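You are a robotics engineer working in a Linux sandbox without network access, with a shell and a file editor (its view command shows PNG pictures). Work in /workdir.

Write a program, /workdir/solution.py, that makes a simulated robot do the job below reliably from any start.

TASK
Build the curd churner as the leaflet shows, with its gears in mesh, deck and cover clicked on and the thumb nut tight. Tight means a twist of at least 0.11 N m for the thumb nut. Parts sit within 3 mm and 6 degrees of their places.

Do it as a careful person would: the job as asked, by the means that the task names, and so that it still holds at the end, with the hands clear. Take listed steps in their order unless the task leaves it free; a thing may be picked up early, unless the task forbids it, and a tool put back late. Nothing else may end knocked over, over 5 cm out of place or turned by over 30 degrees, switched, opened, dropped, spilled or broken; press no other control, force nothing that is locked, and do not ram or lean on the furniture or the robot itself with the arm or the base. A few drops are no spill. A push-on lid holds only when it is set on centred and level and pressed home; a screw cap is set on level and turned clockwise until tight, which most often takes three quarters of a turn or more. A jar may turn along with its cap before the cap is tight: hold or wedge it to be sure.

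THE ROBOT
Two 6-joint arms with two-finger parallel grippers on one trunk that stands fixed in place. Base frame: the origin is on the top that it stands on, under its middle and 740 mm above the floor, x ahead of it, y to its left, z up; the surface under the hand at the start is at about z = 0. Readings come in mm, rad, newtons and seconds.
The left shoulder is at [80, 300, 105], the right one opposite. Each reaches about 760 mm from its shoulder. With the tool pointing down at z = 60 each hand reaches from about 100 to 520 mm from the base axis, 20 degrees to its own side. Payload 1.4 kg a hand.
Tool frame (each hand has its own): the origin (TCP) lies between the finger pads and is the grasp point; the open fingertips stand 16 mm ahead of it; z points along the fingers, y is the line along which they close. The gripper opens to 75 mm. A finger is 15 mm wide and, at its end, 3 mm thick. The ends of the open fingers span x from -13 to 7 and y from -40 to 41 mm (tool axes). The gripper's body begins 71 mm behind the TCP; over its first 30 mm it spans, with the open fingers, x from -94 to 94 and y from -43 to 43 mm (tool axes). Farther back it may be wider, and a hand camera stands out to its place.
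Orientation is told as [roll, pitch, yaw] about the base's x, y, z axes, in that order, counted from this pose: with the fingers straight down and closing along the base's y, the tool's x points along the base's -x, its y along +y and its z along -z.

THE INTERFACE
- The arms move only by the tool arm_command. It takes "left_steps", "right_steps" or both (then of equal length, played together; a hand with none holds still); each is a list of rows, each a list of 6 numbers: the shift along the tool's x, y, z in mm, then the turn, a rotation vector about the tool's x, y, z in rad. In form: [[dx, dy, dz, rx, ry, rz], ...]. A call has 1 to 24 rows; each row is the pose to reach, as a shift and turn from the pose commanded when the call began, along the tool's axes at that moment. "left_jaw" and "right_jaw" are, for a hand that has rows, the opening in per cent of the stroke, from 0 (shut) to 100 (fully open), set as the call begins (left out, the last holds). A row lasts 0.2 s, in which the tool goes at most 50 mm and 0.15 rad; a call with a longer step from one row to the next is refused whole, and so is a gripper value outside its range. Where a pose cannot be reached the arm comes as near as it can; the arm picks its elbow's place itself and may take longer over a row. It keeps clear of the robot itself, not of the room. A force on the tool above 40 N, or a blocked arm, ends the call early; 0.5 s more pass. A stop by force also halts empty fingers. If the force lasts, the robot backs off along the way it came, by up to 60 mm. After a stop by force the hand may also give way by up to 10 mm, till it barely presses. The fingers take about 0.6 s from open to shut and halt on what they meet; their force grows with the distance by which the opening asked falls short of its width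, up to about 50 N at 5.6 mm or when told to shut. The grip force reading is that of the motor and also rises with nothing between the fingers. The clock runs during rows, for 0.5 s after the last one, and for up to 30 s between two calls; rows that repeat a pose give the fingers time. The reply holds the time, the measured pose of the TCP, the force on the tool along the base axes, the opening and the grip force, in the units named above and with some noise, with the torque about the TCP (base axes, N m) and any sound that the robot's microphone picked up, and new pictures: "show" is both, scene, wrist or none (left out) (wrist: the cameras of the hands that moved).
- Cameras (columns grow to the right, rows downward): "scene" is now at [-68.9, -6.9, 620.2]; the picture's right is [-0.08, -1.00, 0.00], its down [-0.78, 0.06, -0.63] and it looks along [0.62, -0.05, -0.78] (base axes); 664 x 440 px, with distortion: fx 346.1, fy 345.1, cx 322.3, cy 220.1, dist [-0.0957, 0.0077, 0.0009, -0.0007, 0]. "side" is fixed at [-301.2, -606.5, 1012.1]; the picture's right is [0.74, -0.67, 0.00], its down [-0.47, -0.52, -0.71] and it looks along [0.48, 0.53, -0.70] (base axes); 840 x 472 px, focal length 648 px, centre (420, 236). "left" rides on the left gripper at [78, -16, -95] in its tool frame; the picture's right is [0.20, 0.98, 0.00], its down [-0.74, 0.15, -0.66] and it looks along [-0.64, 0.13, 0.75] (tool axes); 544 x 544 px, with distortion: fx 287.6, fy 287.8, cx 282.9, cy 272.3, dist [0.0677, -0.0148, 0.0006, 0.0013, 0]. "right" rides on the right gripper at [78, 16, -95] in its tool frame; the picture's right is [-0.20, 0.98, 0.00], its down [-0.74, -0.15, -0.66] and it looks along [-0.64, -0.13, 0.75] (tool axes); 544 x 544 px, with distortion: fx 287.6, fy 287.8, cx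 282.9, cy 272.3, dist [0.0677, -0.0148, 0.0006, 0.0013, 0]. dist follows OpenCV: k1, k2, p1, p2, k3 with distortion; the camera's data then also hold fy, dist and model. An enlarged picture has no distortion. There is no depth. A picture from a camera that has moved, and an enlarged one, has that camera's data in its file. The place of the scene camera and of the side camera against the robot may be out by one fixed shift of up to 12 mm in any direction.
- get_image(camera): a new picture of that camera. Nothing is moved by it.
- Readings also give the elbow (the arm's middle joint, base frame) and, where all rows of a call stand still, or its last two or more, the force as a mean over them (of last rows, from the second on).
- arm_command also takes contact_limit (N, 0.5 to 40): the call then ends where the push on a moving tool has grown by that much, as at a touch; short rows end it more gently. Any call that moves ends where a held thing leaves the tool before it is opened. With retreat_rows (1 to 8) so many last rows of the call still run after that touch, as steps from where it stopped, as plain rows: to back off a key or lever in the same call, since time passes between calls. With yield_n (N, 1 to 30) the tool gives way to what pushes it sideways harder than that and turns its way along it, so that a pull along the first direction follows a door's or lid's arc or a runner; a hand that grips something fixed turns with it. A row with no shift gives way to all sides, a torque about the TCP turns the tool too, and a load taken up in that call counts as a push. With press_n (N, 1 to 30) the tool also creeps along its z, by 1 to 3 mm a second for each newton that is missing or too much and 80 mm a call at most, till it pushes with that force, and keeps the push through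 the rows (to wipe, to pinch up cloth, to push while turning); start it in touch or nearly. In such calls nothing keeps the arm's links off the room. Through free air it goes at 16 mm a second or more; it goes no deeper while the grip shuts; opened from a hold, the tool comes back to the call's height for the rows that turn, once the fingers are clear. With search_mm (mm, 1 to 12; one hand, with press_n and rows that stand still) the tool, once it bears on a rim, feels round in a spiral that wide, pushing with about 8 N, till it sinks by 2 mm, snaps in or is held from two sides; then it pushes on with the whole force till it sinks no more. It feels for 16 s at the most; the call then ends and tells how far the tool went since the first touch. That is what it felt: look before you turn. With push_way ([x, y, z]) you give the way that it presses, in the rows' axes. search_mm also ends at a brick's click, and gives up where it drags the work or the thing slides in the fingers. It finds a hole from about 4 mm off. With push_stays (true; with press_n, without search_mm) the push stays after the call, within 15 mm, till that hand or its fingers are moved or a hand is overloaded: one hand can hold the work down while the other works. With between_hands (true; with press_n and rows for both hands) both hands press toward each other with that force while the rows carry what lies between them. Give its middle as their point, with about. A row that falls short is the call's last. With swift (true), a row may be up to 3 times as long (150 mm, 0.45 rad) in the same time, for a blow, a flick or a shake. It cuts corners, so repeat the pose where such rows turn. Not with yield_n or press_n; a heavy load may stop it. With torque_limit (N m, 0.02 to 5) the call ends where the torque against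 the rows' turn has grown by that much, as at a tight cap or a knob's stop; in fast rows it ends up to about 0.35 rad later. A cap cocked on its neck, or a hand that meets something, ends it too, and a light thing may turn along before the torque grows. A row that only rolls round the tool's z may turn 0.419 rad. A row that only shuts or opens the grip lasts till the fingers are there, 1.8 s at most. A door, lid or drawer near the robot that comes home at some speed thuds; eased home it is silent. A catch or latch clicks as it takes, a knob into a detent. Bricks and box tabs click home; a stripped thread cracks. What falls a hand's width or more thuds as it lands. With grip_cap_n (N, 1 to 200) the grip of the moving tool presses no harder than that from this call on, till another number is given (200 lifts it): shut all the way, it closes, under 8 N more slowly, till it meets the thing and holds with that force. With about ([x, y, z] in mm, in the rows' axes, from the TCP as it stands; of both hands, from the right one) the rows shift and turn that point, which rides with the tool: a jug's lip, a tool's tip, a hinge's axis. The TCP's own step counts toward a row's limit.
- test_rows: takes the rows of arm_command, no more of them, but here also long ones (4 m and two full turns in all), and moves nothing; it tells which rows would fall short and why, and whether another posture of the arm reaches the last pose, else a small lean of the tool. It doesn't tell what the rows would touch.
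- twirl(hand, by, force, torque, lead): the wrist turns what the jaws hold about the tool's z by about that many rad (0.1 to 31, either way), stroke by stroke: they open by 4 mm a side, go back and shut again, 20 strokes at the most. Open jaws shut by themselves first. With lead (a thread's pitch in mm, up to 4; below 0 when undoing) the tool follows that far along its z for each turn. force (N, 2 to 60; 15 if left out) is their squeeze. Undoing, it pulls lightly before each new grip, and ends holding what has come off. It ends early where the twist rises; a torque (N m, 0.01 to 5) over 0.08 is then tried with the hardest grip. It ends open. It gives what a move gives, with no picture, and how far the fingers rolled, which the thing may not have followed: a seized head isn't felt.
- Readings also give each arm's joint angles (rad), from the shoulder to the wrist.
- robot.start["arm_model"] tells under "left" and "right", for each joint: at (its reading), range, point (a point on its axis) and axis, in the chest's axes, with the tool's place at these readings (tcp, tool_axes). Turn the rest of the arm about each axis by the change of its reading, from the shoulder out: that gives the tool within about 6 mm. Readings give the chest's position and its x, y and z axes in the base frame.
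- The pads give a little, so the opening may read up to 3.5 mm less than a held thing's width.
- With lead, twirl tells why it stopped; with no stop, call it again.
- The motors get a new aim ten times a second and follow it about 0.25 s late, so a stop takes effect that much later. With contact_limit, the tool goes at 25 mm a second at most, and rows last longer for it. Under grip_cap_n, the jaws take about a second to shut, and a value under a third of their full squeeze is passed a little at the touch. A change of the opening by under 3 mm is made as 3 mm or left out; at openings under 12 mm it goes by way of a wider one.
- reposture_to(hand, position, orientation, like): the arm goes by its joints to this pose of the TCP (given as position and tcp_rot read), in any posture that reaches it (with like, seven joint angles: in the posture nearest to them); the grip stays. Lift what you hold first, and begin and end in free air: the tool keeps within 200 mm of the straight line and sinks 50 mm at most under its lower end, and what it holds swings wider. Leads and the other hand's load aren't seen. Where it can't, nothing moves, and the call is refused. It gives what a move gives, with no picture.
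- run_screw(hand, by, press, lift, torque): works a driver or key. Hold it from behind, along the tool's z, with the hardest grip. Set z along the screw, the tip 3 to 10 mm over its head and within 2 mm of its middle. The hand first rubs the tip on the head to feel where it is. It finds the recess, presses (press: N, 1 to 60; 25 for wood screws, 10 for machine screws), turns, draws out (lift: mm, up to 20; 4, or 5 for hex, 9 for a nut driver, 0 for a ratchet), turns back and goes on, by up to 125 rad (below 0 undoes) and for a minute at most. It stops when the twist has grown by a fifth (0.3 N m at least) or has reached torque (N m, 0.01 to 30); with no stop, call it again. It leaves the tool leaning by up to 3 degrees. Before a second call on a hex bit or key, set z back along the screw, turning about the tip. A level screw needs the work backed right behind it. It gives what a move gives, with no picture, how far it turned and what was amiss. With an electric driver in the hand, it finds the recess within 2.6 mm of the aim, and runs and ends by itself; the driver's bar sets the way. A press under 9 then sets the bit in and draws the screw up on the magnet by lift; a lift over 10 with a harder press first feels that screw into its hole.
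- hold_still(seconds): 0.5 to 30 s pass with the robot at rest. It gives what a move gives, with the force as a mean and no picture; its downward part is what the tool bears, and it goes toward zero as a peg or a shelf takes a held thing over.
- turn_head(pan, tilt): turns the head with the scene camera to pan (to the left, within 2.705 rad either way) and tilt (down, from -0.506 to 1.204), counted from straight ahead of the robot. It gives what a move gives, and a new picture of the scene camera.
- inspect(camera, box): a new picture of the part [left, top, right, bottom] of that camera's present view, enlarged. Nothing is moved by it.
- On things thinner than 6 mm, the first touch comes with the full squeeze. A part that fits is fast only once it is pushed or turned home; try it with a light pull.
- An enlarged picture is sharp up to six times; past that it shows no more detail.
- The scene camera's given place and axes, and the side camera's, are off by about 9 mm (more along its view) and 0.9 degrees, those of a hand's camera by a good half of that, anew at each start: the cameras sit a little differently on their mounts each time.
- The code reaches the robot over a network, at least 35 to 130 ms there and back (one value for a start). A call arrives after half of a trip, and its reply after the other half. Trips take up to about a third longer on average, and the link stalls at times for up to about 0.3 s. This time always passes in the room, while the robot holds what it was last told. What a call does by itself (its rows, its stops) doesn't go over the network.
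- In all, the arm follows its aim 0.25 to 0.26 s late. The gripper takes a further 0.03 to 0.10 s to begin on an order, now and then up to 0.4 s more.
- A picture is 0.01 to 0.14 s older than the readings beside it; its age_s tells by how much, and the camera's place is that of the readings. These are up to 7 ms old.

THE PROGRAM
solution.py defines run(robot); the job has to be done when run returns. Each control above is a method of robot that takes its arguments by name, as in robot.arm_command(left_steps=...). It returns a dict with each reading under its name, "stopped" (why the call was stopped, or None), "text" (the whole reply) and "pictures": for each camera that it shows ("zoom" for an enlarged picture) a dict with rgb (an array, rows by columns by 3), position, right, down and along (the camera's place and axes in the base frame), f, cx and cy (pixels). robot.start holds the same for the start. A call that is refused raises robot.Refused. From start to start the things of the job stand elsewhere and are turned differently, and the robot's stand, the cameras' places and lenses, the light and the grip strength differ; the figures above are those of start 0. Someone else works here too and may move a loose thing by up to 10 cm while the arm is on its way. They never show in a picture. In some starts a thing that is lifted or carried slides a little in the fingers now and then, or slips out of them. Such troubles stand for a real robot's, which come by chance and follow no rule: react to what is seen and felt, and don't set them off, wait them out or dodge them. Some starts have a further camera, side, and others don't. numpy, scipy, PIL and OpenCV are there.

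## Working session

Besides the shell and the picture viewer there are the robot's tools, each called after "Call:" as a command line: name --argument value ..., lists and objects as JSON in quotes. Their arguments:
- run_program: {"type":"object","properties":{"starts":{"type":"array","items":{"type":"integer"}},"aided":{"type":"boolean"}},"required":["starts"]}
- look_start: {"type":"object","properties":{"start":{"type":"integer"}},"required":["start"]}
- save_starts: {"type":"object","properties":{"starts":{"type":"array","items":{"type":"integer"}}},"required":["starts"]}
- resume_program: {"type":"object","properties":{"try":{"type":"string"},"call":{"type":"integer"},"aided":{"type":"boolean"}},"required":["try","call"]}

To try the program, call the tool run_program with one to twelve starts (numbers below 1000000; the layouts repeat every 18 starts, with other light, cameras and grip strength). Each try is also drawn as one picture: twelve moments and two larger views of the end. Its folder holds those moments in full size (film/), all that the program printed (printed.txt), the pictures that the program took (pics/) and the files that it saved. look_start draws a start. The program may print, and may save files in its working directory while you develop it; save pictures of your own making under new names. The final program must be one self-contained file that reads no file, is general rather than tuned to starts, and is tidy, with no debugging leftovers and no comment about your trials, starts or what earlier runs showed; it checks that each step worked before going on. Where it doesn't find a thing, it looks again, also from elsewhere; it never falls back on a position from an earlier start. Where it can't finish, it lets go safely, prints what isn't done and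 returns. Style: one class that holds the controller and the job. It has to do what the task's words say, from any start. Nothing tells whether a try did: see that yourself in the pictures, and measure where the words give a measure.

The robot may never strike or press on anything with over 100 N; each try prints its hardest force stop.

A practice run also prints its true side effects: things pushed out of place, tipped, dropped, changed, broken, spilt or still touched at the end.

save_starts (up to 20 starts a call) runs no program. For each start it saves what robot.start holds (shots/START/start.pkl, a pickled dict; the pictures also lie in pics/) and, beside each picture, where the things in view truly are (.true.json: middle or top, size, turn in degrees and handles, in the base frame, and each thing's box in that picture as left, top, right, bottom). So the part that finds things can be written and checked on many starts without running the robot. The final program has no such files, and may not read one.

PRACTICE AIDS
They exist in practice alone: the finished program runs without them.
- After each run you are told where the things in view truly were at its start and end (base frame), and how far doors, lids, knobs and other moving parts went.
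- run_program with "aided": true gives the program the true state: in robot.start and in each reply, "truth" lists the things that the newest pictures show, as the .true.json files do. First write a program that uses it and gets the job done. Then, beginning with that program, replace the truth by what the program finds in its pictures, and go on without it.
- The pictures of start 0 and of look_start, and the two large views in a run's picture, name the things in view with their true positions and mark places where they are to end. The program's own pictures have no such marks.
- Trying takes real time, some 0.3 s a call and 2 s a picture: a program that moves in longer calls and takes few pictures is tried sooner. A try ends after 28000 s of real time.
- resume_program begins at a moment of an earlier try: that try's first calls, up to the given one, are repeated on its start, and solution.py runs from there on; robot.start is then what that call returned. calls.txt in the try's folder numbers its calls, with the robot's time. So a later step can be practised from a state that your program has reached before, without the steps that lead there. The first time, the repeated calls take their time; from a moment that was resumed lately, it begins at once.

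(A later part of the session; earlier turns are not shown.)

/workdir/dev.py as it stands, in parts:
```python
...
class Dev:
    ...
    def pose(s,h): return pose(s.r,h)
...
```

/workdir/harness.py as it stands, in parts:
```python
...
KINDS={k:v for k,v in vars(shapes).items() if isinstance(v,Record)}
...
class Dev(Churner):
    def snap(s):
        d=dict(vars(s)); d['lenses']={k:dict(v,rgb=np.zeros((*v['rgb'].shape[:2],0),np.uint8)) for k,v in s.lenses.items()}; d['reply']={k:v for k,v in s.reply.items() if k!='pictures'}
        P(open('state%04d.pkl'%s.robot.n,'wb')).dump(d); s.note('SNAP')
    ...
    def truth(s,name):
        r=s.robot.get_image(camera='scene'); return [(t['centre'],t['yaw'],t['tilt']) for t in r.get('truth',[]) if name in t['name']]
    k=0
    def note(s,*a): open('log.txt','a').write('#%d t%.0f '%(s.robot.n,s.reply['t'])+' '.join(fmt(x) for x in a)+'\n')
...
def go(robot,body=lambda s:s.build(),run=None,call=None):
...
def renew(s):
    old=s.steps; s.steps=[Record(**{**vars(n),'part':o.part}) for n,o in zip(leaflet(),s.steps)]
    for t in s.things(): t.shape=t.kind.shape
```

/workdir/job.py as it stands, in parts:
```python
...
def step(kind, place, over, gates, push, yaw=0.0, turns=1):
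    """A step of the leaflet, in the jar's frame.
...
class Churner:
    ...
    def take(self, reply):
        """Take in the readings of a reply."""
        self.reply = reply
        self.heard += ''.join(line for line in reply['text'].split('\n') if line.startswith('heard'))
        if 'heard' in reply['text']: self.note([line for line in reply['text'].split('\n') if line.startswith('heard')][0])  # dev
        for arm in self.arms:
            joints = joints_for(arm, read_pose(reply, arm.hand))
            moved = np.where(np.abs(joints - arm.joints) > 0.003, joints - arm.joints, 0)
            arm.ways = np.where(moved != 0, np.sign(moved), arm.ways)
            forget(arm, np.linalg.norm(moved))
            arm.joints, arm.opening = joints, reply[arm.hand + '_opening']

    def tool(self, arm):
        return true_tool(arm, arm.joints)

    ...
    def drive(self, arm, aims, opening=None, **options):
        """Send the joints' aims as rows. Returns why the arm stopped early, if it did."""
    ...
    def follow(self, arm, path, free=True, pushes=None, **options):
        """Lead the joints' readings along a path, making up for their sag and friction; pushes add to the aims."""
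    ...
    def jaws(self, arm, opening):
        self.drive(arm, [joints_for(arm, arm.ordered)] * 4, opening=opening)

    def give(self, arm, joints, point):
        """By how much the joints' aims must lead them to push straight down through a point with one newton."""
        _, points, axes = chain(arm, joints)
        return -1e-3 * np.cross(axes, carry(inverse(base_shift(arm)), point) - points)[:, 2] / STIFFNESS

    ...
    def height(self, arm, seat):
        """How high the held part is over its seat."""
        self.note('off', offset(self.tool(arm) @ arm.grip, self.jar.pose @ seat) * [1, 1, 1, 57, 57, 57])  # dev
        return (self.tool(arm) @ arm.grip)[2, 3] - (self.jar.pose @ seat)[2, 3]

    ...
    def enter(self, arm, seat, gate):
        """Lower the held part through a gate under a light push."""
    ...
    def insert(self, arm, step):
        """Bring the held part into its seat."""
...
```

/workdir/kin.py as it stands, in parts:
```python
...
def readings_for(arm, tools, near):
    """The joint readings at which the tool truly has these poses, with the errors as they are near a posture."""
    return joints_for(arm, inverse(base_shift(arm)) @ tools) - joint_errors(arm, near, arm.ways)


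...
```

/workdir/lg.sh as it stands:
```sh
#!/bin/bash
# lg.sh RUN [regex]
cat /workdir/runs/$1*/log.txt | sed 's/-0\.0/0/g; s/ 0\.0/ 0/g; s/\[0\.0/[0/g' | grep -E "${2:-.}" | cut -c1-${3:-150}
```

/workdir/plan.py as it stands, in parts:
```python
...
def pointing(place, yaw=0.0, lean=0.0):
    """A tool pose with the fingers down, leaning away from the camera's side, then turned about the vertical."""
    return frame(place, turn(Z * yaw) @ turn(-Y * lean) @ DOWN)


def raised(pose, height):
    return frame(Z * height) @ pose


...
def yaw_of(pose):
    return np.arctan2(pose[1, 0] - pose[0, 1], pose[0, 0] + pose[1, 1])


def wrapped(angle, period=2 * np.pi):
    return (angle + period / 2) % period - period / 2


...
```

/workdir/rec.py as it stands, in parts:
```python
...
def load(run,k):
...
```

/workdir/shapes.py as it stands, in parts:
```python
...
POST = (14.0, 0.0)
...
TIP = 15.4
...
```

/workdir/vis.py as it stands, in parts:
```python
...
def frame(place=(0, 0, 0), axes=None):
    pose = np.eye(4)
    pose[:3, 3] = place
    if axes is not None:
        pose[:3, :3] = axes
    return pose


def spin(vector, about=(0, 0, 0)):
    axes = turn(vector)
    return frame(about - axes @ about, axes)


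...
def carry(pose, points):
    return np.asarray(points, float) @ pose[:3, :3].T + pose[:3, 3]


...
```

```bash
cd /workdir; cat kin.py shapes.py
```

```text
from vis import *

JOINTS = [0, 1, 3, 4, 5, 6]
ZEROS, BASE, MOUNT, PLAY, FLEX, LOCAL = (slice(first, first + 6) for first in range(0, 36, 6))
ERROR_SIZES = np.r_[0.02, 0.02, 0.02, 0.045, 0.045, 0.05,
                    10, 10, 4, 0.015, 0.015, 0.001,
                    5, 5, 5, 0.006, 0.006, 0.006,
                    0.003, 0.0005, 0.0005, 0.001, 0.001, 0.001,
                    0.002, 0.002, 0.002, 0.012, 0.012, 0.012,
                    0.0025, 0.0025, 0.0025, 0.004, 0.004, 0.004]


def new_arm(start, hand):
    """An arm's geometry, with the estimate of how it differs from its readings."""
    model, chest = start['arm_model'][hand], np.array(start['chest position'])
    left, _, right = np.linalg.svd(np.array(model['tool_axes']).T)
    arm = Record(hand=hand, at=np.array(model['at'])[JOINTS], limits=np.array(model['range'])[JOINTS].T,
                 points=np.array(model['point'])[JOINTS] + chest, axes=unit(np.array(model['axis'])[JOINTS]),
                 tool=frame(model['tcp'] + chest, left @ right),
                 errors=np.zeros(len(ERROR_SIZES)), doubt=np.diag(ERROR_SIZES ** 2), ways=np.zeros(6))
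    across, ahead, roll = arm.axes[1], unit(np.cross(arm.axes[5], arm.axes[1])), arm.axes[5]
    wrist = arm.points[5] + roll * ((arm.points[4] - arm.points[5]) @ roll)
    arm.wrist = carry(inverse(arm.tool), wrist)
    arm.lengths = np.linalg.norm(np.cross(np.diff([*arm.points[1:4], wrist], axis=0), across), axis=1)
    arm.shoulder = np.array([np.linalg.norm((arm.points[1] - arm.points[0])[:2]), arm.points[1, 2]])
    ahead *= np.sign(ahead @ np.cross(across, Z))
    arm.signs = np.sign((arm.axes * [Z, across, across, across, ahead, arm.tool[:3, 2]]).sum(1))
    arm.zeros = arm.at - arm.signs * link_angles(arm, arm.tool)
    return arm


def link_angles(arm, tools):
    """The angles between the links that bring the tool to the given poses; nan where they are out of reach."""
    wrist = tools[..., :3, :3] @ arm.wrist + tools[..., :3, 3] - [*arm.points[0, :2], arm.shoulder[1]]
    out, along, back = unit(wrist * [1, 1, 0]), tools[..., :3, 2], -tools[..., :3, 0]
    across = np.cross(Z, out)
    ahead = unit(np.cross(along, across))
    link = np.cross(across, ahead)
    upper, fore, last = arm.lengths
    span = wrist - arm.shoulder[0] * out - last * link
    length = np.linalg.norm(span, axis=-1)

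    def angle(one, other, axis):
        return np.arctan2((np.cross(one, other) * axis).sum(-1), (one * other).sum(-1))

    with np.errstate(invalid='ignore'):
        rise = np.arccos((length ** 2 + upper ** 2 - fore ** 2) / (2 * length * upper))
        fall = np.arccos((length ** 2 + fore ** 2 - upper ** 2) / (2 * length * fore))
    slope = angle(out, span, across)
    return np.stack([angle(X, out, Z), slope - rise, rise + fall, angle(out, ahead, across) - slope - fall,
                     angle(link, along, ahead), angle(ahead, back, along)], -1)


def joints_for(arm, tools):
    return arm.zeros + arm.signs * link_angles(arm, tools)


def chain(arm, joints):
    """The tool's pose at these joint angles, and a point on each joint's axis with its direction."""
    pose, points, axes = np.eye(4), [], []
    for point, axis, angle in zip(arm.points, arm.axes, joints - arm.at):
        points.append(carry(pose, point))
        axes.append(pose[:3, :3] @ axis)
        pose = pose @ spin(axis * angle, point)
    return pose @ arm.tool, np.array(points), np.array(axes)


def weight_torques(arm, joints):
    """Roughly what each joint bears of the arm's weight, in N m."""
    tool, points, axes = chain(arm, joints)
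    masses = np.array([0, 1.2, 1.0, 0.4, 0.4, 0.7])
    middles = np.array([points[0], points[1:3].mean(0), points[2:4].mean(0), *points[4:], carry(tool, [-40, 0, -90])])
    return np.array([masses[joint:] @ np.cross(middles[joint:] - points[joint], -9.81e-3 * Z) @ axes[joint]
                     for joint in range(6)])


def joint_errors(arm, joints, ways):
    errors = arm.errors
    return errors[ZEROS] + errors[PLAY] * ways + errors[FLEX] * weight_torques(arm, joints) + errors[LOCAL]


def base_shift(arm):
    return frame(arm.errors[BASE][:3]) @ spin(arm.errors[BASE][3:], arm.points[0])


def true_tool(arm, joints):
    return base_shift(arm) @ chain(arm, joints + joint_errors(arm, joints, arm.ways))[0]


def true_mount(arm):
    return nudged(arm.mount, arm.errors[MOUNT])


def readings_for(arm, tools, near):
    """The joint readings at which the tool truly has these poses, with the errors as they are near a posture."""
    return joints_for(arm, inverse(base_shift(arm)) @ tools) - joint_errors(arm, near, arm.ways)


def camera_slopes(arm, joints):
    """The hand camera's true pose, and how it changes with each of the arm's errors."""
    tool, points, axes = chain(arm, joints + joint_errors(arm, joints, arm.ways))
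    camera = tool @ true_mount(arm)
    by_joint = np.r_[np.cross(axes, camera[:3, 3] - points).T, axes.T]
    slopes = np.c_[by_joint, lever(points[0], camera[:3, 3]), np.kron(np.eye(2), tool[:3, :3]),
                   by_joint * arm.ways, by_joint * weight_torques(arm, joints), by_joint]
    return base_shift(arm) @ camera, slopes


def learn(arm, slopes, change, doubt):
    """Take in that a quantity with these slopes was found changed by so much, with so much doubt left."""
    before = slopes @ arm.doubt @ slopes.T
    gain = arm.doubt @ slopes.T @ np.linalg.inv(before)
    arm.errors = arm.errors + gain @ change
    arm.doubt = arm.doubt + gain @ (doubt - before) @ gain.T


def forget(arm, travel):
    """What was learnt about one posture fades as the joints travel (rad)."""
    kept = np.ones(len(ERROR_SIZES))
    kept[LOCAL] = np.exp(-travel / 0.6)
    arm.errors = arm.errors * kept
    arm.doubt = arm.doubt * np.outer(kept, kept) + np.diag((1 - kept ** 2) * ERROR_SIZES ** 2)
from kin import *

BOARD_TOP = 9.0
PINS = [(-20.2, 18.0), (-20.2, -18.0)]
POST = (14.0, 0.0)
PEGS = [(-205.1, -85.2), (-130.2, -85.2)]
TIP = 15.4
FINGER = np.array([(-55, 7, -66, 3, 23), (-43.3, 6.97, -56.3, 2.52, 20.14), (-27, 6.9, -42.3, 1.64, 13.33),
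                   (-12.2, 6.68, -28.9, 0.73, 7.3), (-3.3, 6.39, -21, 0.18, 5.89), (3.6, 6.44, -15.3, 0, 4.62),
                   (13.9, 6.32, -6, 0, 2.87), (15.3, 6.04, -4.2, 0, 2.41)])


def slab(x0, x1, half, heights):
    return [np.array([[x1, half, z], [x0, half, z], [x0, -half, z], [x1, -half, z]], float) for z in heights]


def square(profile):
    return lathe([(half * 2 ** 0.5, z) for half, z in profile], n=4, phase=np.pi / 4)


def block(half, low, high, corner=None, at=(0, 0), wall=0.0):
    """An upright prism that the hands keep clear of; a round one unless a corner radius is given."""
    half = np.ones(2) * half
    return [*at, *half, half.min() if corner is None else corner, low, high, wall]


def kind(name, shape, blocks, **traits):
    """What is known of a kind of thing.

    colour, patch, mark: its colour, how large a patch of it may look (mm2), and the middle of that patch;
    looks: in how many turns it is sought standing, and after what turn it looks the same;
    tilts, lying: how it may lean on the board's edge (degrees), and how it may lie, with the turns sought;
    grips: where it may be held, as x, width, and the lowest and highest z."""
    usual = dict(name=name, shape=shape, blocks=np.array(blocks), hull=shape.points, tilts=(), lying=(), grips=(),
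                 aliases=(), drop=0)
    return Record(**{**usual, **traits})


def beater_blades():
    side = np.array([(2, 4.6), (13, 4.6), (15.1, 5.5), (16, 7.6), (16, 28.2), (15.6, 29.2), (14.7, 30.1), (2, 36.3)])
    faces = [np.c_[side[:, 0], np.full(len(side), y), side[:, 1]] for y in (1, -1)]
    return [[face @ turn(Z * quarter * np.pi / 2).T for face in faces] for quarter in range(4)]


def obstacle(*blocks):
    return Record(blocks=np.array(blocks), shape=None)


BOARD = kind('board', mesh([slab(-380, 380, 150, (-BOARD_TOP, 0))]),
             [block((380, 150), -50, 0, 0), block(2000, -50, -BOARD_TOP, 0)])
PEG = kind('peg', mesh([lathe([(3, 0), (3, 14)], n=16)]), [block(3, 0, 14)])
BACKDROP = obstacle(block((400, 50), 0, 350, 0, (0, 50)))
STOCK = obstacle(*(block(200, -BOARD_TOP, 90, 0, (600 * side, 370)) for side in (1, -1)))
FOOT = obstacle(block(48, 0, 150), block((42, 112), 0, 20, 0))
TRUNK = obstacle(block(70, 0, 700, at=(-50, 0)))
JAR = kind('jar',
           mesh([[rounded(53.5, 49.4, 23.3, z) for z in (0, 6.2)]]
                + [lathe([(2.9, 8), (2.9, 19.9), (1.8, 21.5)], n=16, at=pin) for pin in PINS],
                [[rounded(49.9, 45.8, 19.7, 6.25)], [rounded(51, 47, 21, 70.2)], [rounded(48.6, 44.6, 18.6, 70.2)]]),
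           [block((53.5, 49.4), 0, 8, 23), block((51, 47), 0, 70, 21, wall=2.4)],
           colour='teal', patch=(600, 4e4), mark=(0, 0, 6), looks=(48, 2 * np.pi))
BEATER = kind('beater',
              mesh([lathe([(7.55, 0), (7.55, 17.6), (5, 18.6)], n=24), lathe([(4.1, 18.6), (4.1, 67)], n=24),
                    square([(2.85, 67), (2.85, 81.5), (1.36, 84)]), *beater_blades()]),
              [block(7.55, 0, 18), block((16, 1), 4.6, 33), block((1, 16), 4.6, 33), block(4.1, 0, 84)],
              colour='white', patch=(130, 3000), mark=(0, 0, 28), looks=(6, np.pi / 2), grips=[(0, 8.2, 42, 67)],
              lying=[(turn(Y * np.pi / 2) @ turn(Z * roll), 36) for roll in (0, np.pi / 4)])
DECK = kind('deck',
            mesh([[rounded(53.9 - inset, 49.9 - inset, 23.8 - inset, z)
                   for inset, z in ((0, 0), (0, 30.15), (2.8, 30.15), (2.8, 10.5))],
                  lathe([(3.9, 10.5), (3.9, 56), (2.95, 56.8), (2.95, 66)], n=24, at=POST),
                  *([ring(4.3, 10.5, at=pin)] for pin in PINS)]),
            [block((54, 50), 0, 10.6, 24), block((54, 50), 0, 30.3, 24, wall=2.7), block(4, 0, 66.5, at=POST)],
            colour='teal', patch=(3000, 4e4), mark=(0, 0, 15), looks=(48, 2 * np.pi), grips=[(POST[0], 7.9, 30, 57)])
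SMALL_GEAR = kind('small gear',
                  mesh([[teeth(12, [(9.8, 1.58), (12, 1.4), (14, 0.54)], z) for z in (0, 8)],
                        lathe([(7.5, 8), (7.5, 17)]), square([(3.05, 17)])]),
                  [block(14, 0, 8), block(7.5, 0, 17)], colour='yellow', patch=(80, 2200),
                  mark=(0, 0, 8), looks=(9, np.pi / 2), tilts=(20, 36), grips=[(0, 15, 9, 17)],
                  aliases=np.radians([-30, 30]), drop=24)
BIG_GEAR = kind('big gear',
                mesh([[teeth(26, [(23.8, 1.59), (26, 1.39), (28, 0.53)], z) for z in (0, 8)],
                      lathe([(8.9, 8), (8.9, 34.45)]), lathe([(7.7, 34.45), (7.7, 45.2)], n=6, phase=np.pi / 6),
                      [ring(4.15, 45.2)]]),
                [block(28, 0, 8), block(9, 0, 45.3)], colour='orange', patch=(700, 6000),
                mark=(0, 0, 10), looks=(10, 10 * np.pi / 26), tilts=(11, 19), grips=[(0, 18, 16, 34)],
                aliases=np.r_[-6:0, 1:7] * np.pi / 13, drop=12)
COVER = kind('cover',
             mesh([lathe([(14.5, 7.6), (14.5, 18), (9.55, 18), (9.55, 7.6)], at=POST)],
                  [[rounded(54.2, 50.2, 24.1, z) for z in (4.4, 7.6)]]),
             [block((54, 50), 0, 7.6, 24), block(14.5, 0, 18, at=POST)], colour='teal', patch=(400, 4e4),
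             hull=np.r_[rounded(51, 47, 21, 0), rounded(54, 50, 24, 7.6), ring(14.5, 18, at=POST)],
             mark=(*POST, 14), looks=(48, 2 * np.pi), grips=[(POST[0], 29, 8.8, 18)])
CRANK = kind('crank',
             mesh([lathe([(12, 0), (12, 10.8)]), [ring(7.94, 10.8, 6, phase=np.pi / 6)], slab(10, 48, 5.9, (0, 5.8)),
                   lathe([(9, 0), (9, 6.9), (6.4, 9.3), (6.6, 11.3), (9.3, 15.4), (9.3, 26.2), (8.3, 28.1),
                          (5.9, 28.9)], at=(52.1, 0))]),
             [block(12, 0, 10.8), block((26, 6), 0, 5.8, 0, (26, 0)), block(9.3, 0, 29, at=(52.1, 0))],
             colour='orange', patch=(150, 1400), mark=(52.1, 0, 16), looks=(48, 2 * np.pi), tilts=(12,),
             lying=[(turn(X * side * np.pi / 2), 36) for side in (1, -1)],
             grips=[(0, 24, 1.5, 10.8), (52.1, 18.6, 13, 27)], drop=24)
NUT = kind('thumb nut', mesh([lathe([(13, 0), (13, 12.6), (11, 14.6)])]), [block(13, 0, 14.6)],
           colour='teal', patch=(250, 1600), mark=(0, 0, 8), looks=(1, 0), tilts=(20, 36),
           lying=[(turn(Y * np.pi / 2), 18)], grips=[(0, 26, 3, 13)], drop=24)


def fingers(opening, rows=FINGER[1:]):
    """The two fingers in the tool's frame."""
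    rings = [np.array([[near, opening / 2 + inner, z], [near, opening / 2 + outer, z],
                       [far, opening / 2 + outer, z], [far, opening / 2 + inner, z]])
             for z, near, far, inner, outer in rows]
    return mesh([rings, [(corners * [1, -1, 1])[::-1] for corners in rings]], crease=-2)


def tube(start, end, radius):
    """A round rod between two points."""
    along = unit(end - start)
    across = unit(np.cross(along, X if abs(along[0]) < 0.9 else Y))
    pose = frame(start, np.c_[across, np.cross(along, across), along])
    return [carry(pose, points) for points in lathe([(radius, 0), (radius, np.linalg.norm(end - start))], n=10)]


HOUSING = mesh([slab(-94, 15, 48, (-90, -54)), tube(np.array([-44, 0, -200.0]), np.array([-44, 0, -90.0]), 42)])
BRACKET = mesh([slab(0, 60, 22, (-135, -100)), slab(58, 98, 36, (-120, -76))])


def limbs(arm):
    """An arm's links, roughly, in the base frame."""
    tool, points, _ = chain(arm, arm.joints)
    stations = [points[0] * [1, 1, 0], points[0] + 75 * Z, *points[1:4], carry(tool, arm.wrist)]
    return mesh([tube(start - 25 * unit(end - start), end + 25 * unit(end - start), 48)
                 for start, end in zip(stations, stations[1:])])
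```

```bash
cd /workdir; cat find.py plan.py
```

```text
from shapes import *


def body(kind, pose, info=None):
    """A thing in the picture; with an information matrix, fits may move it from this pose."""
    return Record(kind=kind, shape=kind.shape, pose=pose, guess=pose, info=info, rides=None)


def blind(shape, pose=np.eye(4)):
    """Something that only hides things."""
    return Record(shape=shape, pose=pose, info=None)


def loosen(thing, shift, angle, about=None):
    """Let fits move a thing by about so many mm and degrees, along and about the axes of a given frame."""
    slopes = np.eye(6)
    if about is not None:
        slopes = np.kron(np.eye(2), about[:3, :3].T) @ lever(thing.pose[:3, 3], about[:3, 3])
    thing.guess, thing.info = thing.pose, slopes.T @ spread(shift, angle) @ slopes
    return thing


def levelled(pose, height):
    """The pose set upright at a height."""
    return frame([*pose[:2, 3], height], turn(Z * np.arctan2(pose[1, 0] - pose[0, 1], pose[0, 0] + pose[1, 1])))


def middle(thing):
    return carry(thing.pose, (thing.kind.hull.min(0) + thing.kind.hull.max(0)) / 2)


def ray(view, pixel):
    return unit(view.rig.pose[:3, :3] @ np.r_[(pixel - view.centre) / view.f, 1])


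def at_height(view, pixel, height):
    eye, way = view.rig.pose[:3, 3], ray(view, pixel)
    return eye + way * (height - eye[2]) / way[2]


def stitched(pictures, focal):
    """One picture out of enlarged pictures of the same camera."""
    corners = np.array([(np.array([[0, 0], picture['rgb'].shape[1::-1]]) - [picture['cx'], picture['cy']])
                        * focal / picture['f'] for picture in pictures])
    low, high = corners[:, 0].min(0), corners[:, 1].max(0)
    size = tuple((high - low).astype(int).tolist())
    total, weight = np.zeros((*size[::-1], 3), np.float32), np.zeros(size[::-1], np.float32)
    for picture, corner in zip(pictures, corners[:, 0]):
        scale = focal / picture['f']
        warp = np.c_[scale * np.eye(2), corner - low + (scale - 1) / 2]
        inside = np.pad(np.ones(np.array(picture['rgb'].shape[:2]) - 4, np.float32), 2)
        share = cv2.warpAffine(cv2.distanceTransform(inside.astype(np.uint8), cv2.DIST_C, 3) ** 2, warp, size)
        total += share[..., None] * cv2.warpAffine(picture['rgb'], warp, size, flags=cv2.INTER_CUBIC)
        weight += share
    return dict(pictures[0], rgb=total / np.maximum(weight, 1e-6)[..., None], f=focal, cx=-low[0], cy=-low[1])


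def chroma(view):
    """How red and how yellow each pixel is."""
    tone = np.log(cv2.GaussianBlur(view.rgb.astype(np.float32), (0, 0), 1.0) + 16)
    return tone[..., :2] - tone[..., 1:]


def from_above(view, image, xs, ys):
    """An image of the view, sampled on a grid at the height of the board."""
    grid = np.stack(np.meshgrid(xs, ys, [BOARD_TOP], indexing='ij'), -1)[:, :, 0]
    return cv2.remap(image, (project(view, grid) - 0.5).astype(np.float32), None, cv2.INTER_LINEAR)


def find_board(view):
    """The grey board on the wooden top, roughly, and its tint."""
    cell, best = 4.0, (-np.inf,)
    xs, ys = np.arange(100, 640, cell), np.arange(-540, 640, cell)
    tint = from_above(view, chroma(view), xs, ys)
    grey = np.float32(tint[..., 1] < np.mean(np.percentile(tint[..., 1], [15, 85]))) - 0.5
    for yaw in np.radians(np.arange(-20, 21, 2)) - np.pi / 2:
        spots = np.stack(np.meshgrid(np.arange(-60, 61), np.arange(-115, 116), [0], indexing='ij'), -1)[:, :, 0]
        beyond = (np.abs(cell * spots @ turn(Z * yaw))[..., :2] - [380, 150]).max(-1)
        score = cv2.filter2D(grey, -1, np.float32((np.abs(beyond) < 20) * -np.sign(beyond)),
                             borderType=cv2.BORDER_CONSTANT)
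        row, column = np.unravel_index(score.argmax(), score.shape)
        if score.max() > best[0]:
            best = (score.max(), frame([xs[row], ys[column], BOARD_TOP], turn(Z * yaw)))
    return best[1], np.median(tint[grey > 0], axis=0)


def colour_masks(view, grey):
    red, yellow = (chroma(view) - grey).transpose(2, 0, 1)
    orange = (red - 0.6 * yellow > 0.14) & (red > 0.24)
    bright = cv2.morphologyEx(cv2.GaussianBlur(view.tone[..., 0], (0, 0), 1.5), cv2.MORPH_TOPHAT, np.ones((45, 45))) > 0.25
    masks = {'teal': red < -0.2, 'orange': orange, 'yellow': (yellow - 0.5 * red > 0.42) & ~orange,
             'white': (np.hypot(red - 0.07, yellow - 0.125) < 0.07) | bright & (np.hypot(red, yellow) < 0.15)}
    return {name: cv2.morphologyEx(np.uint8(mask), cv2.MORPH_OPEN, np.ones((3, 3))) for name, mask in masks.items()}


def ground(board, points, inset=2.0):
    """The height of what lies under the points: the board, or the top that it lies on."""
    local = np.abs(carry(inverse(board.pose), points)[..., :2])
    return BOARD_TOP * (local < np.array([380, 150]) - inset).all(-1)


def rest_on_ray(view, thing, pixel, board):
    """Slide a thing along a line of sight till it rests on the board or beside it."""
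    around = carry(thing.pose, thing.kind.hull) - middle(thing)
    heights = -around[:, 2].min() + np.linspace(BOARD_TOP, 0, 7)
    places = np.array([at_height(view, pixel, height) for height in heights])
    points = places[:, None] + around
    touching = (points[..., 2] - ground(board, points)).min(1) < 0.8
    return frame(places[touching.argmax()] - middle(thing)) @ thing.pose


def resting_turns(kind, place, board):
    """The ways that a thing of this kind may be turned as it lies near a place."""
    def around(count, period=2 * np.pi):
        return [turn(Z * angle) for angle in np.arange(count) * period / count]

    upright = around(*kind.looks)
    turns = list(upright)
    local = carry(inverse(board.pose), place)
    for axis, half in ((0, 380), (1, 150)):
        if abs(abs(local[axis]) - half) < 1.5 * np.abs(kind.shape.points[:, :2]).max() + 5:
            edge = np.cross(Z, board.pose[:3, axis]) * np.sign(local[axis])
            turns += [turn(edge * np.radians(tilt)) @ axes for tilt in kind.tilts for axes in upright]
    for lying, count in kind.lying:
        turns += [axes @ lying for axes in around(count)]
    return turns


def edge_maps(view, low, high, shrink):
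    """For a window of a view, shrunk: how clearly each pixel is an edge in each of eight directions."""
    size = np.ceil((high - low) / shrink).astype(int)
    warp = np.c_[np.eye(2), -low].astype(float)
    window = cv2.warpAffine(view.tone, warp, tuple((size * shrink).tolist()), borderMode=cv2.BORDER_REPLICATE)
    window = cv2.GaussianBlur(cv2.resize(window, tuple(size.tolist()), interpolation=cv2.INTER_AREA), (0, 0), 0.5)
    by_x, by_y = cv2.Sobel(window, -1, 1, 0) / 8, cv2.Sobel(window, -1, 0, 1) / 8
    xx, yy, xy = (by_x ** 2).sum(2), (by_y ** 2).sum(2), (by_x * by_y).sum(2)
    angles = np.arange(8)[:, None, None] * np.pi / 4
    return np.float32((np.cos(angles) * (xx - yy) + np.sin(angles) * 2 * xy) / (xx + yy + 0.03 ** 2))


def match(view, things, reach, blinds=(), grain=1.4):
    """For each of some like guesses: how well its edges fit when shifted by up to so many mm, and that pixel shift."""
    scale = view.f / np.linalg.norm(middle(things[0]) - view.rig.pose[:3, 3])
    shrink = max(1, int(round(grain * scale)))
    span = int(reach * scale / shrink) + 1
    wide = Record(**{**vars(view), 'centre': view.centre + span * shrink, 'size': view.size + 2 * span * shrink})
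    edges = [edge_pixels(view, thing.pose, outline(wide, thing, blinds, 1.8 * shrink)) for thing in things]
    spots = np.concatenate([pixels for pixels, _ in edges] + [view.size[None] / 2] * (not len(edges[0][0])))
    low = spots.min(0).astype(int) - (span + 1) * shrink
    maps = edge_maps(view, low, spots.max(0) + (span + 2) * shrink, shrink)
    windows = np.lib.stride_tricks.sliding_window_view(maps, (2 * span + 1,) * 2, axis=(1, 2))
    results = []
    for pixels, normals in edges:
        column, row = ((pixels - low) / shrink).astype(int).T - span
        way = np.round(np.arctan2(normals[:, 1], normals[:, 0]) * 8 / np.pi).astype(int) % 8
        score = windows[way, row, column].sum(0) / (len(way) + 20)
        results.append((float(score.max()), (np.array(np.unravel_index(score.argmax(), score.shape))[::-1] - span) * shrink))
    return results


def matches(view, thing, poses, reach, blinds, grain=1.4):
    """Some poses of a thing, each shifted across the line of sight to where it fits best; the best one first."""
    guesses, eye, shifted = [Record(**{**vars(thing), 'pose': pose}) for pose in poses], view.rig.pose[:3, 3], []
    for guess, (score, shift) in zip(guesses, match(view, guesses, reach, blinds, grain)):
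        sight = ray(view, project(view, middle(guess)) + shift)
        shifted.append((score, spin(np.cross(unit(middle(guess) - eye), sight), eye) @ guess.pose))
    return [pose for _, pose in sorted(shifted, key=lambda entry: -entry[0])]


def place_camera(view, thing, seen, reaches, others=(), riders=()):
    """Fit a camera to a thing, from each of some poses that the thing seems to have. Returns the agreement.

    The riders are blinds that move with the camera."""
    rig, start, fits = view.rig, view.rig.pose, []
    for pose in seen:
        rig.pose = thing.pose @ inverse(pose) @ start
        blinds = [*others, *(blind(rider.shape, rig.pose @ inverse(start) @ rider.pose) for rider in riders)]
        settle([view], [thing], reaches, blinds)
        fits.append((agreement(view, thing, blinds)[0], rig.pose, rig.doubt))
    share, rig.pose, rig.doubt = max(fits, key=lambda fit: fit[0])
    return share


def place_thing(view, thing, poses, reaches, blinds):
    """Fit a thing from each of some poses and keep the best fit. Returns the agreement."""
    fits = []
    for thing.pose in poses:
        settle([view], [thing], reaches, blinds)
        fits.append((agreement(view, thing, blinds)[0], thing.pose, thing.doubt))
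    share, thing.pose, thing.doubt = max(fits, key=lambda fit: fit[0])
    return share


def fit_resting(view, thing, board, blinds=(), reaches=(3, 2.5, 2, 1.5, 1, 0.7)):
    """Fit a thing that lies on the board or beside it. Returns how well the view bears it out."""
    free = thing.pose[2, 2] < 0.999
    settle([view], [loosen(thing, [5, 5, 0.3], [6, 6, 8] if free else [0.1, 0.1, 8], frame(middle(thing)))], reaches, blinds)
    thing.pose, thing.info = rest_on_ray(view, thing, project(view, middle(thing)), board), None
    return agreement(view, thing, blinds)[0]


def silhouette(view, thing, shape):
    mask = np.zeros(shape, np.uint8)
    for corners in np.round(project(view, carry(thing.pose, thing.shape.points))).astype(np.int32)[thing.shape.faces]:
        cv2.fillConvexPoly(mask, corners, 1)
    return mask


def candidates(view, kind, mask, board, blinds):
    """Fits of a kind of thing to the patches of its colour, as (agreement, body), the best first."""
    found = []
    _, _, boxes, centres = cv2.connectedComponentsWithStats(cv2.dilate(mask, np.ones((5, 5))))
    for box, centre in zip(boxes[1:], centres[1:]):
        place = at_height(view, centre, 20)
        grain = np.linalg.norm(place - view.rig.pose[:3, 3]) / view.f
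        if not kind.patch[0] < box[4] * grain ** 2 < kind.patch[1]:
            continue
        guesses = [body(kind, frame(axes=axes)) for axes in resting_turns(kind, place, board)]
        for guess in guesses:
            guess.pose = rest_on_ray(view, guess, centre, board)
            guess.pose = rest_on_ray(view, guess, centre + project(view, middle(guess))
                                     - project(view, carry(guess.pose, kind.mark)), board)
        size = np.ptp(kind.shape.points, axis=0).max()
        results = match(view, guesses, max(0.3 * size, (box[2:4].max() * grain - 0.6 * size) / 2), blinds)
        fits = []
        for index in np.argsort([-score for score, _ in results])[:6]:
            guess = guesses[index]
            guess.pose = rest_on_ray(view, guess, project(view, middle(guess)) + results[index][1], board)
            fits.append((fit_resting(view, guess, board, blinds), guess))
        found.append(max(fits, key=lambda fit: fit[0]))
    return sorted(found, key=lambda fit: -fit[0])
from find import *

DOWN = np.diag([-1.0, 1.0, -1.0])
LEANS = np.radians([-60, -54, -48, -40, -30, -20, -10, 0, 5, 10, 15, 20, 25, 32, 40, 48, 54, 60])


def pointing(place, yaw=0.0, lean=0.0):
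    """A tool pose with the fingers down, leaning away from the camera's side, then turned about the vertical."""
    return frame(place, turn(Z * yaw) @ turn(-Y * lean) @ DOWN)


def raised(pose, height):
    return frame(Z * height) @ pose


def tilt_of(pose):
    return np.arccos(np.clip(pose[2, 2], -1, 1))


def yaw_of(pose):
    return np.arctan2(pose[1, 0] - pose[0, 1], pose[0, 0] + pose[1, 1])


def wrapped(angle, period=2 * np.pi):
    return (angle + period / 2) % period - period / 2


def eased(arm, tool):
    """The same place of the tool, leaning outward as far as the wrist's pitch needs."""
    across = unit(np.cross(tool[:3, 3] - arm.points[0], Z))
    for _ in range(6):
        pitch = readings_for(arm, tool, arm.joints)[3]
        excess = 0.1 if np.isnan(pitch) else pitch - (arm.limits[1, 3] - 0.1)
        if excess < 0.01:
            break
        tool = spin(0.7 * excess * across, tool[:3, 3]) @ tool
    return tool


def hand_balls(arm, opening):
    """Balls (x, y, z, radius) that fill a hand, in the tool's frame."""
    balls = [(x, y, -72, 24) for x in (-76, -40, -4) for y in (-28, 0, 28)]
    balls += [(-44, 0, -120, 50), (-44, 0, -180, 50), (35, 0, -115, 30), (*arm.mount[:3, 3] + [4, 0, -4], 30)]
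    for z in (14.2, 9, 3, -4, -12, -22, -34, -47):
        near, far, inner, outer = (np.interp(z, FINGER[:, 0], column) for column in FINGER[:, 1:].T)
        radius = (outer - inner) / 2
        balls += [(x, side * (opening / 2 + inner + radius), z, radius)
                  for x in np.linspace(far + radius, near - radius, 4) for side in (1, -1)]
    return np.array(balls)


def gaps(points, things):
    """How far each point is from the nearest of the things."""
    least = np.full(points.shape[:-1], 200.0)
    for thing in things:
        x, y, z = np.moveaxis(carry(inverse(thing.pose), points), -1, 0)
        for at_x, at_y, half_x, half_y, corner, low, high, wall in thing.kind.blocks:
            along, across = np.abs(x - at_x) - half_x + corner, np.abs(y - at_y) - half_y + corner
            flat = np.hypot(np.maximum(along, 0), np.maximum(across, 0)) + np.minimum(np.maximum(along, across), 0)
            flat = np.abs(flat - corner + wall / 2) - wall / 2 if wall else flat - corner
            tall = np.maximum(low - z, z - high)
            gap = np.hypot(np.maximum(flat, 0), np.maximum(tall, 0)) + np.minimum(np.maximum(flat, tall), 0)
            least = np.minimum(least, gap)
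    return least


def clearance(tools, balls, things):
    """For each pose of the tool, the least gap between its balls and the things."""
    centres = balls[:, :3] @ tools[:, :3, :3].transpose(0, 2, 1) + tools[:, None, :3, 3]
    return (gaps(centres, things) - balls[:, 3]).min(1)


def grips_of(thing):
    """The ways to hold a thing: the tool's poses in its frame, the width held, the point held, and a cost."""
    rows, level = [], np.arctan2(thing.pose[2, 1], thing.pose[2, 0])
    for rank, (x, width, low, high) in enumerate(thing.kind.grips):
        for lean in LEANS:
            dip, half = 5.5 * abs(np.sin(lean)), min(high - low, 22) / 2
            for depth in {np.clip((half - dip) / np.cos(lean), 3, most) for most in (11, 6)}:
                pinch = np.array([x, 0, max(high - half, low + dip + depth * np.cos(lean))])
                rows += [(pointing(pinch, level + yaw, lean) @ frame(Z * (depth - TIP)), width, pinch,
                          2 * rank + 0.1 * (half - depth) + 1.5 * lean ** 2) for yaw in np.arange(24) * np.pi / 12]
    return Record(**dict(zip(('poses', 'widths', 'pinches', 'costs'), map(np.array, zip(*rows)))))


def strain(arm, tools):
    """A cost for how near these poses bring the arm to its limits; infinite where it can't take them."""
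    joints = readings_for(arm, tools, arm.joints)
    room = np.minimum(joints - arm.limits[0], arm.limits[1] - joints)
    reach = np.linalg.norm(tools[..., :2, 3] - arm.points[0, :2], axis=-1)
    cost = (25 * (np.maximum(0.25 - room, 0) ** 2).sum(-1) + 0.1 * joints[..., 5] ** 2 + 0.5 * np.cos(joints[..., 4]) ** 2
            + (np.maximum(reach - 330, 0) / 130) ** 2 + (np.maximum(200 - reach, 0) / 70) ** 2)
    return np.where((room > 0.06).all(-1), cost, np.inf)


def burden(arm, tools, openings, things, close, so_far):
    """Add to some costs the strain of these poses and their nearness to things; the close ones may be nearer."""
    cost = so_far + strain(arm, tools)
    for opening in np.unique(openings):
        chosen = np.isfinite(cost) & (openings == opening)
        balls = hand_balls(arm, opening)
        gap = np.minimum(clearance(tools[chosen], balls, things), 3 * clearance(tools[chosen], balls, close) + 3)
        cost[chosen] += np.where(gap > 2, 12 / np.clip(gap, 1, 15), np.inf)
    return cost
```

```bash
cd /workdir; ls runs/023_start0 | grep -v '^o[0-9]\|^r[0-9]'; grep -n -i -E "stop|force" runs/023_start0/calls.txt | tail -8 | cut -c1-260; ./lg.sh 023 '^#' 150 | uniq | grep -v -E 'grip|look' | head -50
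```

```text
calls.txt
film
film.png
log.txt
pics
printed.txt
solution.py
state0564.pkl
state0615.pkl
state0640.pkl
#526 t666 off [0.3 0.3 29.3 0.1 -0.2 0]
#527 t669 off [-3.0 -1.5 18.7 -0.4 0.5 0.1]
#535 t676 off [0 -0.1 19.7 4.4 -4.3 0.2]
#536 t679 off [-2.1 0.3 10.2 0.2 0 0.1]
#545 t686 off [0.3 1.1 11.1 0.4 -0.4 -0.1]
#546 t690 off [0.3 1.0 11.3 1.6 -0.9 -0.3]
#548 t693 heard: snap
#549 t694 press 20 [4.0 4.7 2.9]
#558 t698 o107 seat cover 65/640 71/462 72/401 [0 0 0.1 -0.1 0 -0.1 0.7]
#564 t698 o109 seat big gear 48/1219 51/424 45/406 [0 -0.2 -0.4 0 -0.1 -0.4 0.5]
#564 t698 SNAP
#564 t698 STEP crank left 6.11 25.00
#603 t773 off [0.3 0.6 16.0 -5.9 -5.3 -0.1]
#604 t778 off [0.1 1.7 0.8 0.6 0.5 0]
#606 t781 press 4 [-0.1 -0.1 5.6]
#607 t782 off [0.2 0.1 -1.6 0 0.1 0]
#615 t785 o118 seat crank 63/550 40/278 52/270 [0.4 0.2 -0.2 4.7 -0.6 -0.1 0.5]
#615 t785 SNAP
#615 t785 STEP thumb nut right 4.38 20.00
#640 t836 off [0.2 -0.4 12.8 0 0.1 -0.3]
#640 t836 SNAP
#640 t836 Traceback (most recent call last):
```

```bash
cd /workdir; ls runs/023_start0/*.jpg | tail -5; sed -n 525,545p runs/023_start0/calls.txt | cut -c1-200
```

```text
runs/023_start0/o119_look.jpg
runs/023_start0/o120_look.jpg
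runs/023_start0/o121_grip.jpg
runs/023_start0/o122_grip.jpg
runs/023_start0/o123_look.jpg
525 666.3 s inspect
526 666.5 s inspect
527 669.4 s arm_command
528 671.0 s arm_command
529 671.1 s inspect
530 671.4 s inspect
531 671.5 s inspect
532 671.7 s inspect
533 673.8 s arm_command
534 674.8 s arm_command
535 675.8 s arm_command
536 679.2 s arm_command
537 680.2 s arm_command
538 680.4 s inspect
539 680.6 s inspect
540 680.8 s inspect
541 681.0 s inspect
542 683.1 s arm_command
543 684.1 s arm_command
544 685.1 s arm_command
545 686.2 s arm_command
```

```bash
cd /workdir; python - <<'E'
import re
s=open('job.py').read()
s=s.replace("""        if 'heard' in reply['text']: self.note(""","""        if reply.get('stopped'): self.note('STOPPED', reply['stopped'])  # dev
        if 'heard' in reply['text']: self.note(""")
open('job.py','w').write(s)
E
cat > t13.py <<'E'
from harness import *
u=pickle.Unpickler(open('/workdir/runs/023_start0/state0640.pkl','rb')); u.persistent_load=lambda k:None if k=='robot' else KINDS[k]
s=Dev.__new__(Dev); vars(s).update(u.load())
print(s.jar.pose[:3,3], s.arms[1].limits*57)
post=carry(s.jar.pose,(*POST,128))
for arm in s.arms:
  way=post-arm.points[0]; az=np.arctan2(way[1],way[0]); print(arm.hand,np.linalg.norm(way[:2]))
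  for lean in (15,20,25,30,35,40,50):
    ang=np.radians(np.arange(-120,121,5))
    T=np.array([pointing(post,az+a,np.radians(lean))@frame(Z*(7-TIP)) for a in ang])
    j=readings_for(arm,T,arm.joints); ok=(np.minimum(j-arm.limits[0],arm.limits[1]-j)>0.06).all(1)
    print(lean, np.degrees(ang[ok][[0,-1]]) if ok.any() else None, ok.sum(), np.degrees(j[ok][[0,-1]]).ravel() if ok.any() else '')
E
python t13.py
```

```text
[347.1  34.1   9. ] [[-147.2  -87.5    2.   -87.5    2.  -117.4]
 [ 172.1  117.4  174.1   87.5  177.1  117.4]]
left 400.94081376666065
15 [-65.  65.] 27 [ 42.3  28.   63.9  83.5  75.7 -60.2  43.   27.9  64.   83.4 102.9  69. ]
20 [-70.  70.] 29 [ 40.2  26.7  66.1  82.8  70.3 -67.   45.2  26.6  66.2  82.7 108.3  75.9]
25 [-75.  75.] 31 [ 37.9  26.8  66.6  83.9  64.9 -74.3  47.5  26.6  66.6  83.7 113.8  83.1]
30 [-75.  75.] 31 [ 35.7  26.   68.5  82.8  59.8 -76.4  49.7  25.8  68.6  82.6 118.9  85.2]
35 [-75.  75.] 31 [ 33.6  25.5  70.4  82.   54.7 -78.5  51.8  25.3  70.4  81.7 124.   87.3]
40 [-75.  75.] 31 [ 31.5  25.4  72.1  81.5  49.7 -80.7  54.   25.   72.1  81.2 129.1  89.5]
50 [-75.  75.] 31 [ 27.5  26.   74.9  81.5  39.7 -86.   58.   25.5  75.   81.1 139.1  94.7]
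right 429.63213461512714
15 [-45.  45.] 19 [ 49.5  37.6  48.5  83.5 102.3  43.5  49.   37.8  48.2  84.1  81.1 -45. ]
20 [-60.  60.] 25 [ 51.3  35.4  52.4  82.8 109.3  59.8  47.1  35.9  51.6  83.8  74.2 -61.4]
25 [-65.  65.] 27 [ 53.3  33.8  55.6  81.4 114.9  66.4  45.1  34.5  54.4  82.7  68.5 -68. ]
30 [-70.  70.] 29 [ 55.4  33.7  56.5  82.  120.7  73.3  43.   34.6  54.9  83.7  62.8 -75.1]
35 [-70.  70.] 29 [ 57.3  32.1  60.2  79.4 125.7  74.7  41.   33.2  58.3  81.5  57.8 -76.6]
40 [-75.  70.] 30 [ 59.4  34.4  57.8  83.5 131.4  82.7  39.1  32.2  61.5  79.5  52.7 -78.2]
50 [-75.  70.] 30 [ 63.   33.9  62.2  81.8 141.5  86.8  35.5  31.   66.9  76.4  42.4 -81.6]
```

```bash
cd /workdir; cat > solution.py <<'E'
import sys
sys.path.insert(0,'/workdir')
from harness import *
def turned(s,arm,angles,centre,push=0,dz=0,**o):
    t0=s.tool(arm); tools=np.array([raised(spin(Z*a,centre)@t0,dz*(i+1)/len(angles)) for i,a in enumerate(angles)])
    path=readings_for(arm,tools,arm.joints)
    pushes=np.array([push*s.give(arm,j,centre) for j in path])
    r=s.follow(arm,path,False,pushes,**o)
    s.note('turn',np.degrees(angles[-1]),'lag',(path[-1]-arm.joints)*1000,'tq',np.array(s.reply[arm.hand+'_wrist_torque'])*100,'F',s.reply[arm.hand+'_contact_force'],'z',s.tool(arm)[2,3],r)
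def body_(s):
    renew(s); arm=s.arms[1]; step=s.steps[8]; seat=s.seat
    s.note(s.truth('nut'),s.truth('jar'),s.truth('crank'))
    s.enter(arm,seat,step.gates[0]); s.height(arm,seat); s.note(s.truth('nut'))
    centre=(s.tool(arm)@arm.grip)[:3,3]; way=centre-arm.points[0]; az=np.arctan2(way[1],way[0])
    now=lambda: wrapped(yaw_of(s.tool(arm)@DOWN4)-az)
    turned(s,arm,np.linspace(0,np.radians(55)-now(),8)[1:],centre,3)
    s.height(arm,seat); s.note(s.truth('nut'))
    for k in range(4):
        turned(s,arm,np.linspace(0,-np.radians(55),9)[1:],centre,4)
        turned(s,arm,np.linspace(0,-np.radians(55)-now(),9)[1:],centre,4)
        s.note(s.truth('nut'),s.truth('jar'),s.truth('crank'))
        s.drive(arm,[arm.joints+arm.sag]*3); s.jaws(arm,36)
        turned(s,arm,np.linspace(0,np.radians(55)-now(),15)[1:],centre,0)
        s.jaws(arm,0); s.note('open',arm.opening)
    s.snap()
DOWN4=frame(axes=DOWN)
def run(robot): go(robot,body_,run='023',call=640)
E
```

```text
(no output)
```

Call:
resume_program --try "023_start0" --call 640 --aided true

```text
start 0: the program ran to its end; ended at 837 s after 3 calls; force stops 1, the hardest at 40 N; side effects: ch nut is still touched; picture: runs/024_start0/film.png
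truly, at the start (base frame, mm): churner beater middle [257.0, 190.0, 51.0], turned 103.0 degrees; small gear middle [216.0, -131.0, 14.0], turned -146.0 degrees; churner beater middle [276.0, 260.0, 51.0], turned 71.0 degrees; small gear middle [210.0, -4.0, 9.0], turned -151.0 degrees; big gear middle [308.0, -275.0, 32.0], turned -134.0 degrees; churner crank middle [295.0, 344.0, 24.0], turned 93.0 degrees; gear deck middle [464.0, 263.0, 43.0], turned 75.0 degrees; gear cover middle [378.0, -132.0, 18.0], turned -174.0 degrees; thumb nut middle [423.0, -295.0, 17.0], turned -177.0 degrees; churner jar middle [345.0, 40.0, 44.0], turned -90.0 degrees; churner work board middle [375.0, 40.0, 12.0], turned -90.0 degrees; purple stock tumbler middle [680.0, -425.0, 45.0], turned 90.0 degrees; blue stock tumbler middle [585.0, 575.0, 45.0], turned 90.0 degrees; churner leaflet middle [652.0, -38.0, 133.0], turned -90.0 degrees; red stock tumbler middle [675.0, -510.0, 45.0], turned 90.0 degrees; yellow stock tumbler middle [685.0, 505.0, 45.0], turned 90.0 degrees
truly, at the end (base frame, mm): churner beater middle [327.0, 60.0, 58.0], turned 79.0 degrees; small gear middle [326.0, 60.0, 92.0], turned -16.0 degrees; churner beater middle [363.0, 60.0, 58.0], turned 16.0 degrees; small gear middle [363.0, 61.0, 92.0], turned -164.0 degrees; big gear middle [345.0, 26.0, 106.0], turned -90.0 degrees; churner crank middle [345.0, 0.0, 131.0], turned -90.0 degrees; gear deck middle [345.0, 40.0, 107.0], turned -90.0 degrees; gear cover middle [345.0, 40.0, 108.0], turned -90.0 degrees; thumb nut middle [345.0, 26.0, 150.0], turned -132.0 degrees; churner jar middle [345.0, 40.0, 44.0], turned -90.0 degrees; churner work board middle [375.0, 40.0, 12.0], turned -90.0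 degrees; churner leaflet middle [652.0, -38.0, 133.0], turned -90.0 degrees; blue stock tumbler middle [585.0, 575.0, 45.0], turned 90.0 degrees; yellow stock tumbler middle [685.0, 505.0, 45.0], turned 90.0 degrees
array element with a sequence. The requested array has an inhomogeneous shape after 2 dimensions. The detected shape was (1, 3) + inhomogeneous part.

calls 643 real 2
```

```bash
cd /workdir; python - <<'E'
s=open('harness.py').read()
s=s.replace("return [(t['centre'],t['yaw'],t['tilt']) for t in r.get('truth',[]) if name in t['name']]","return ' '.join('%s %d,%d,%d y%d t%d'%(name,*t['centre'],t['yaw'],t['tilt']) for t in r.get('truth',[]) if name in t['name'])")
open('harness.py','w').write(s)
E
```

```text
(no output)
```

Call:
resume_program --try "023_start0" --call 640 --aided true

```text
start 0: the program ran to its end; ended at 894 s after 43 calls; force stops 0; side effects: none; picture: runs/025_start0/film.png
truly, at the start (base frame, mm): churner beater middle [257.0, 190.0, 51.0], turned 103.0 degrees; small gear middle [216.0, -131.0, 14.0], turned -146.0 degrees; churner beater middle [276.0, 260.0, 51.0], turned 71.0 degrees; small gear middle [210.0, -4.0, 9.0], turned -151.0 degrees; big gear middle [308.0, -275.0, 32.0], turned -134.0 degrees; churner crank middle [295.0, 344.0, 24.0], turned 93.0 degrees; gear deck middle [464.0, 263.0, 43.0], turned 75.0 degrees; gear cover middle [378.0, -132.0, 18.0], turned -174.0 degrees; thumb nut middle [423.0, -295.0, 17.0], turned -177.0 degrees; churner jar middle [345.0, 40.0, 44.0], turned -90.0 degrees; churner work board middle [375.0, 40.0, 12.0], turned -90.0 degrees; purple stock tumbler middle [680.0, -425.0, 45.0], turned 90.0 degrees; blue stock tumbler middle [585.0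, 575.0, 45.0], turned 90.0 degrees; churner leaflet middle [652.0, -38.0, 133.0], turned -90.0 degrees; red stock tumbler middle [675.0, -510.0, 45.0], turned 90.0 degrees; yellow stock tumbler middle [685.0, 505.0, 45.0], turned 90.0 degrees
truly, at the end (base frame, mm): churner beater middle [314.0, 40.0, 58.0], turned 118.0 degrees; small gear middle [314.0, 39.0, 92.0], turned 28.0 degrees; churner beater middle [340.0, 64.0, 58.0], turned 57.0 degrees; small gear middle [341.0, 64.0, 92.0], turned -122.0 degrees; big gear middle [350.0, 26.0, 106.0], turned -49.0 degrees; churner crank middle [367.0, 7.0, 131.0], turned -49.0 degrees; gear deck middle [341.0, 37.0, 107.0], turned -48.0 degrees; gear cover middle [341.0, 37.0, 108.0], turned -48.0 degrees; thumb nut middle [350.0, 26.0, 142.0], turned -46.0 degrees; churner jar middle [341.0, 37.0, 44.0], turned -48.0 degrees; churner work board middle [375.0, 40.0, 12.0], turned -90.0 degrees; churner leaflet middle [652.0, -38.0, 133.0], turned -90.0 degrees; blue stock tumbler middle [585.0, 575.0, 45.0], turned 90.0 degrees; yellow stock tumbler middle [685.0, 505.0, 45.0], turned 90.0 degrees
calls 683 real 223
```

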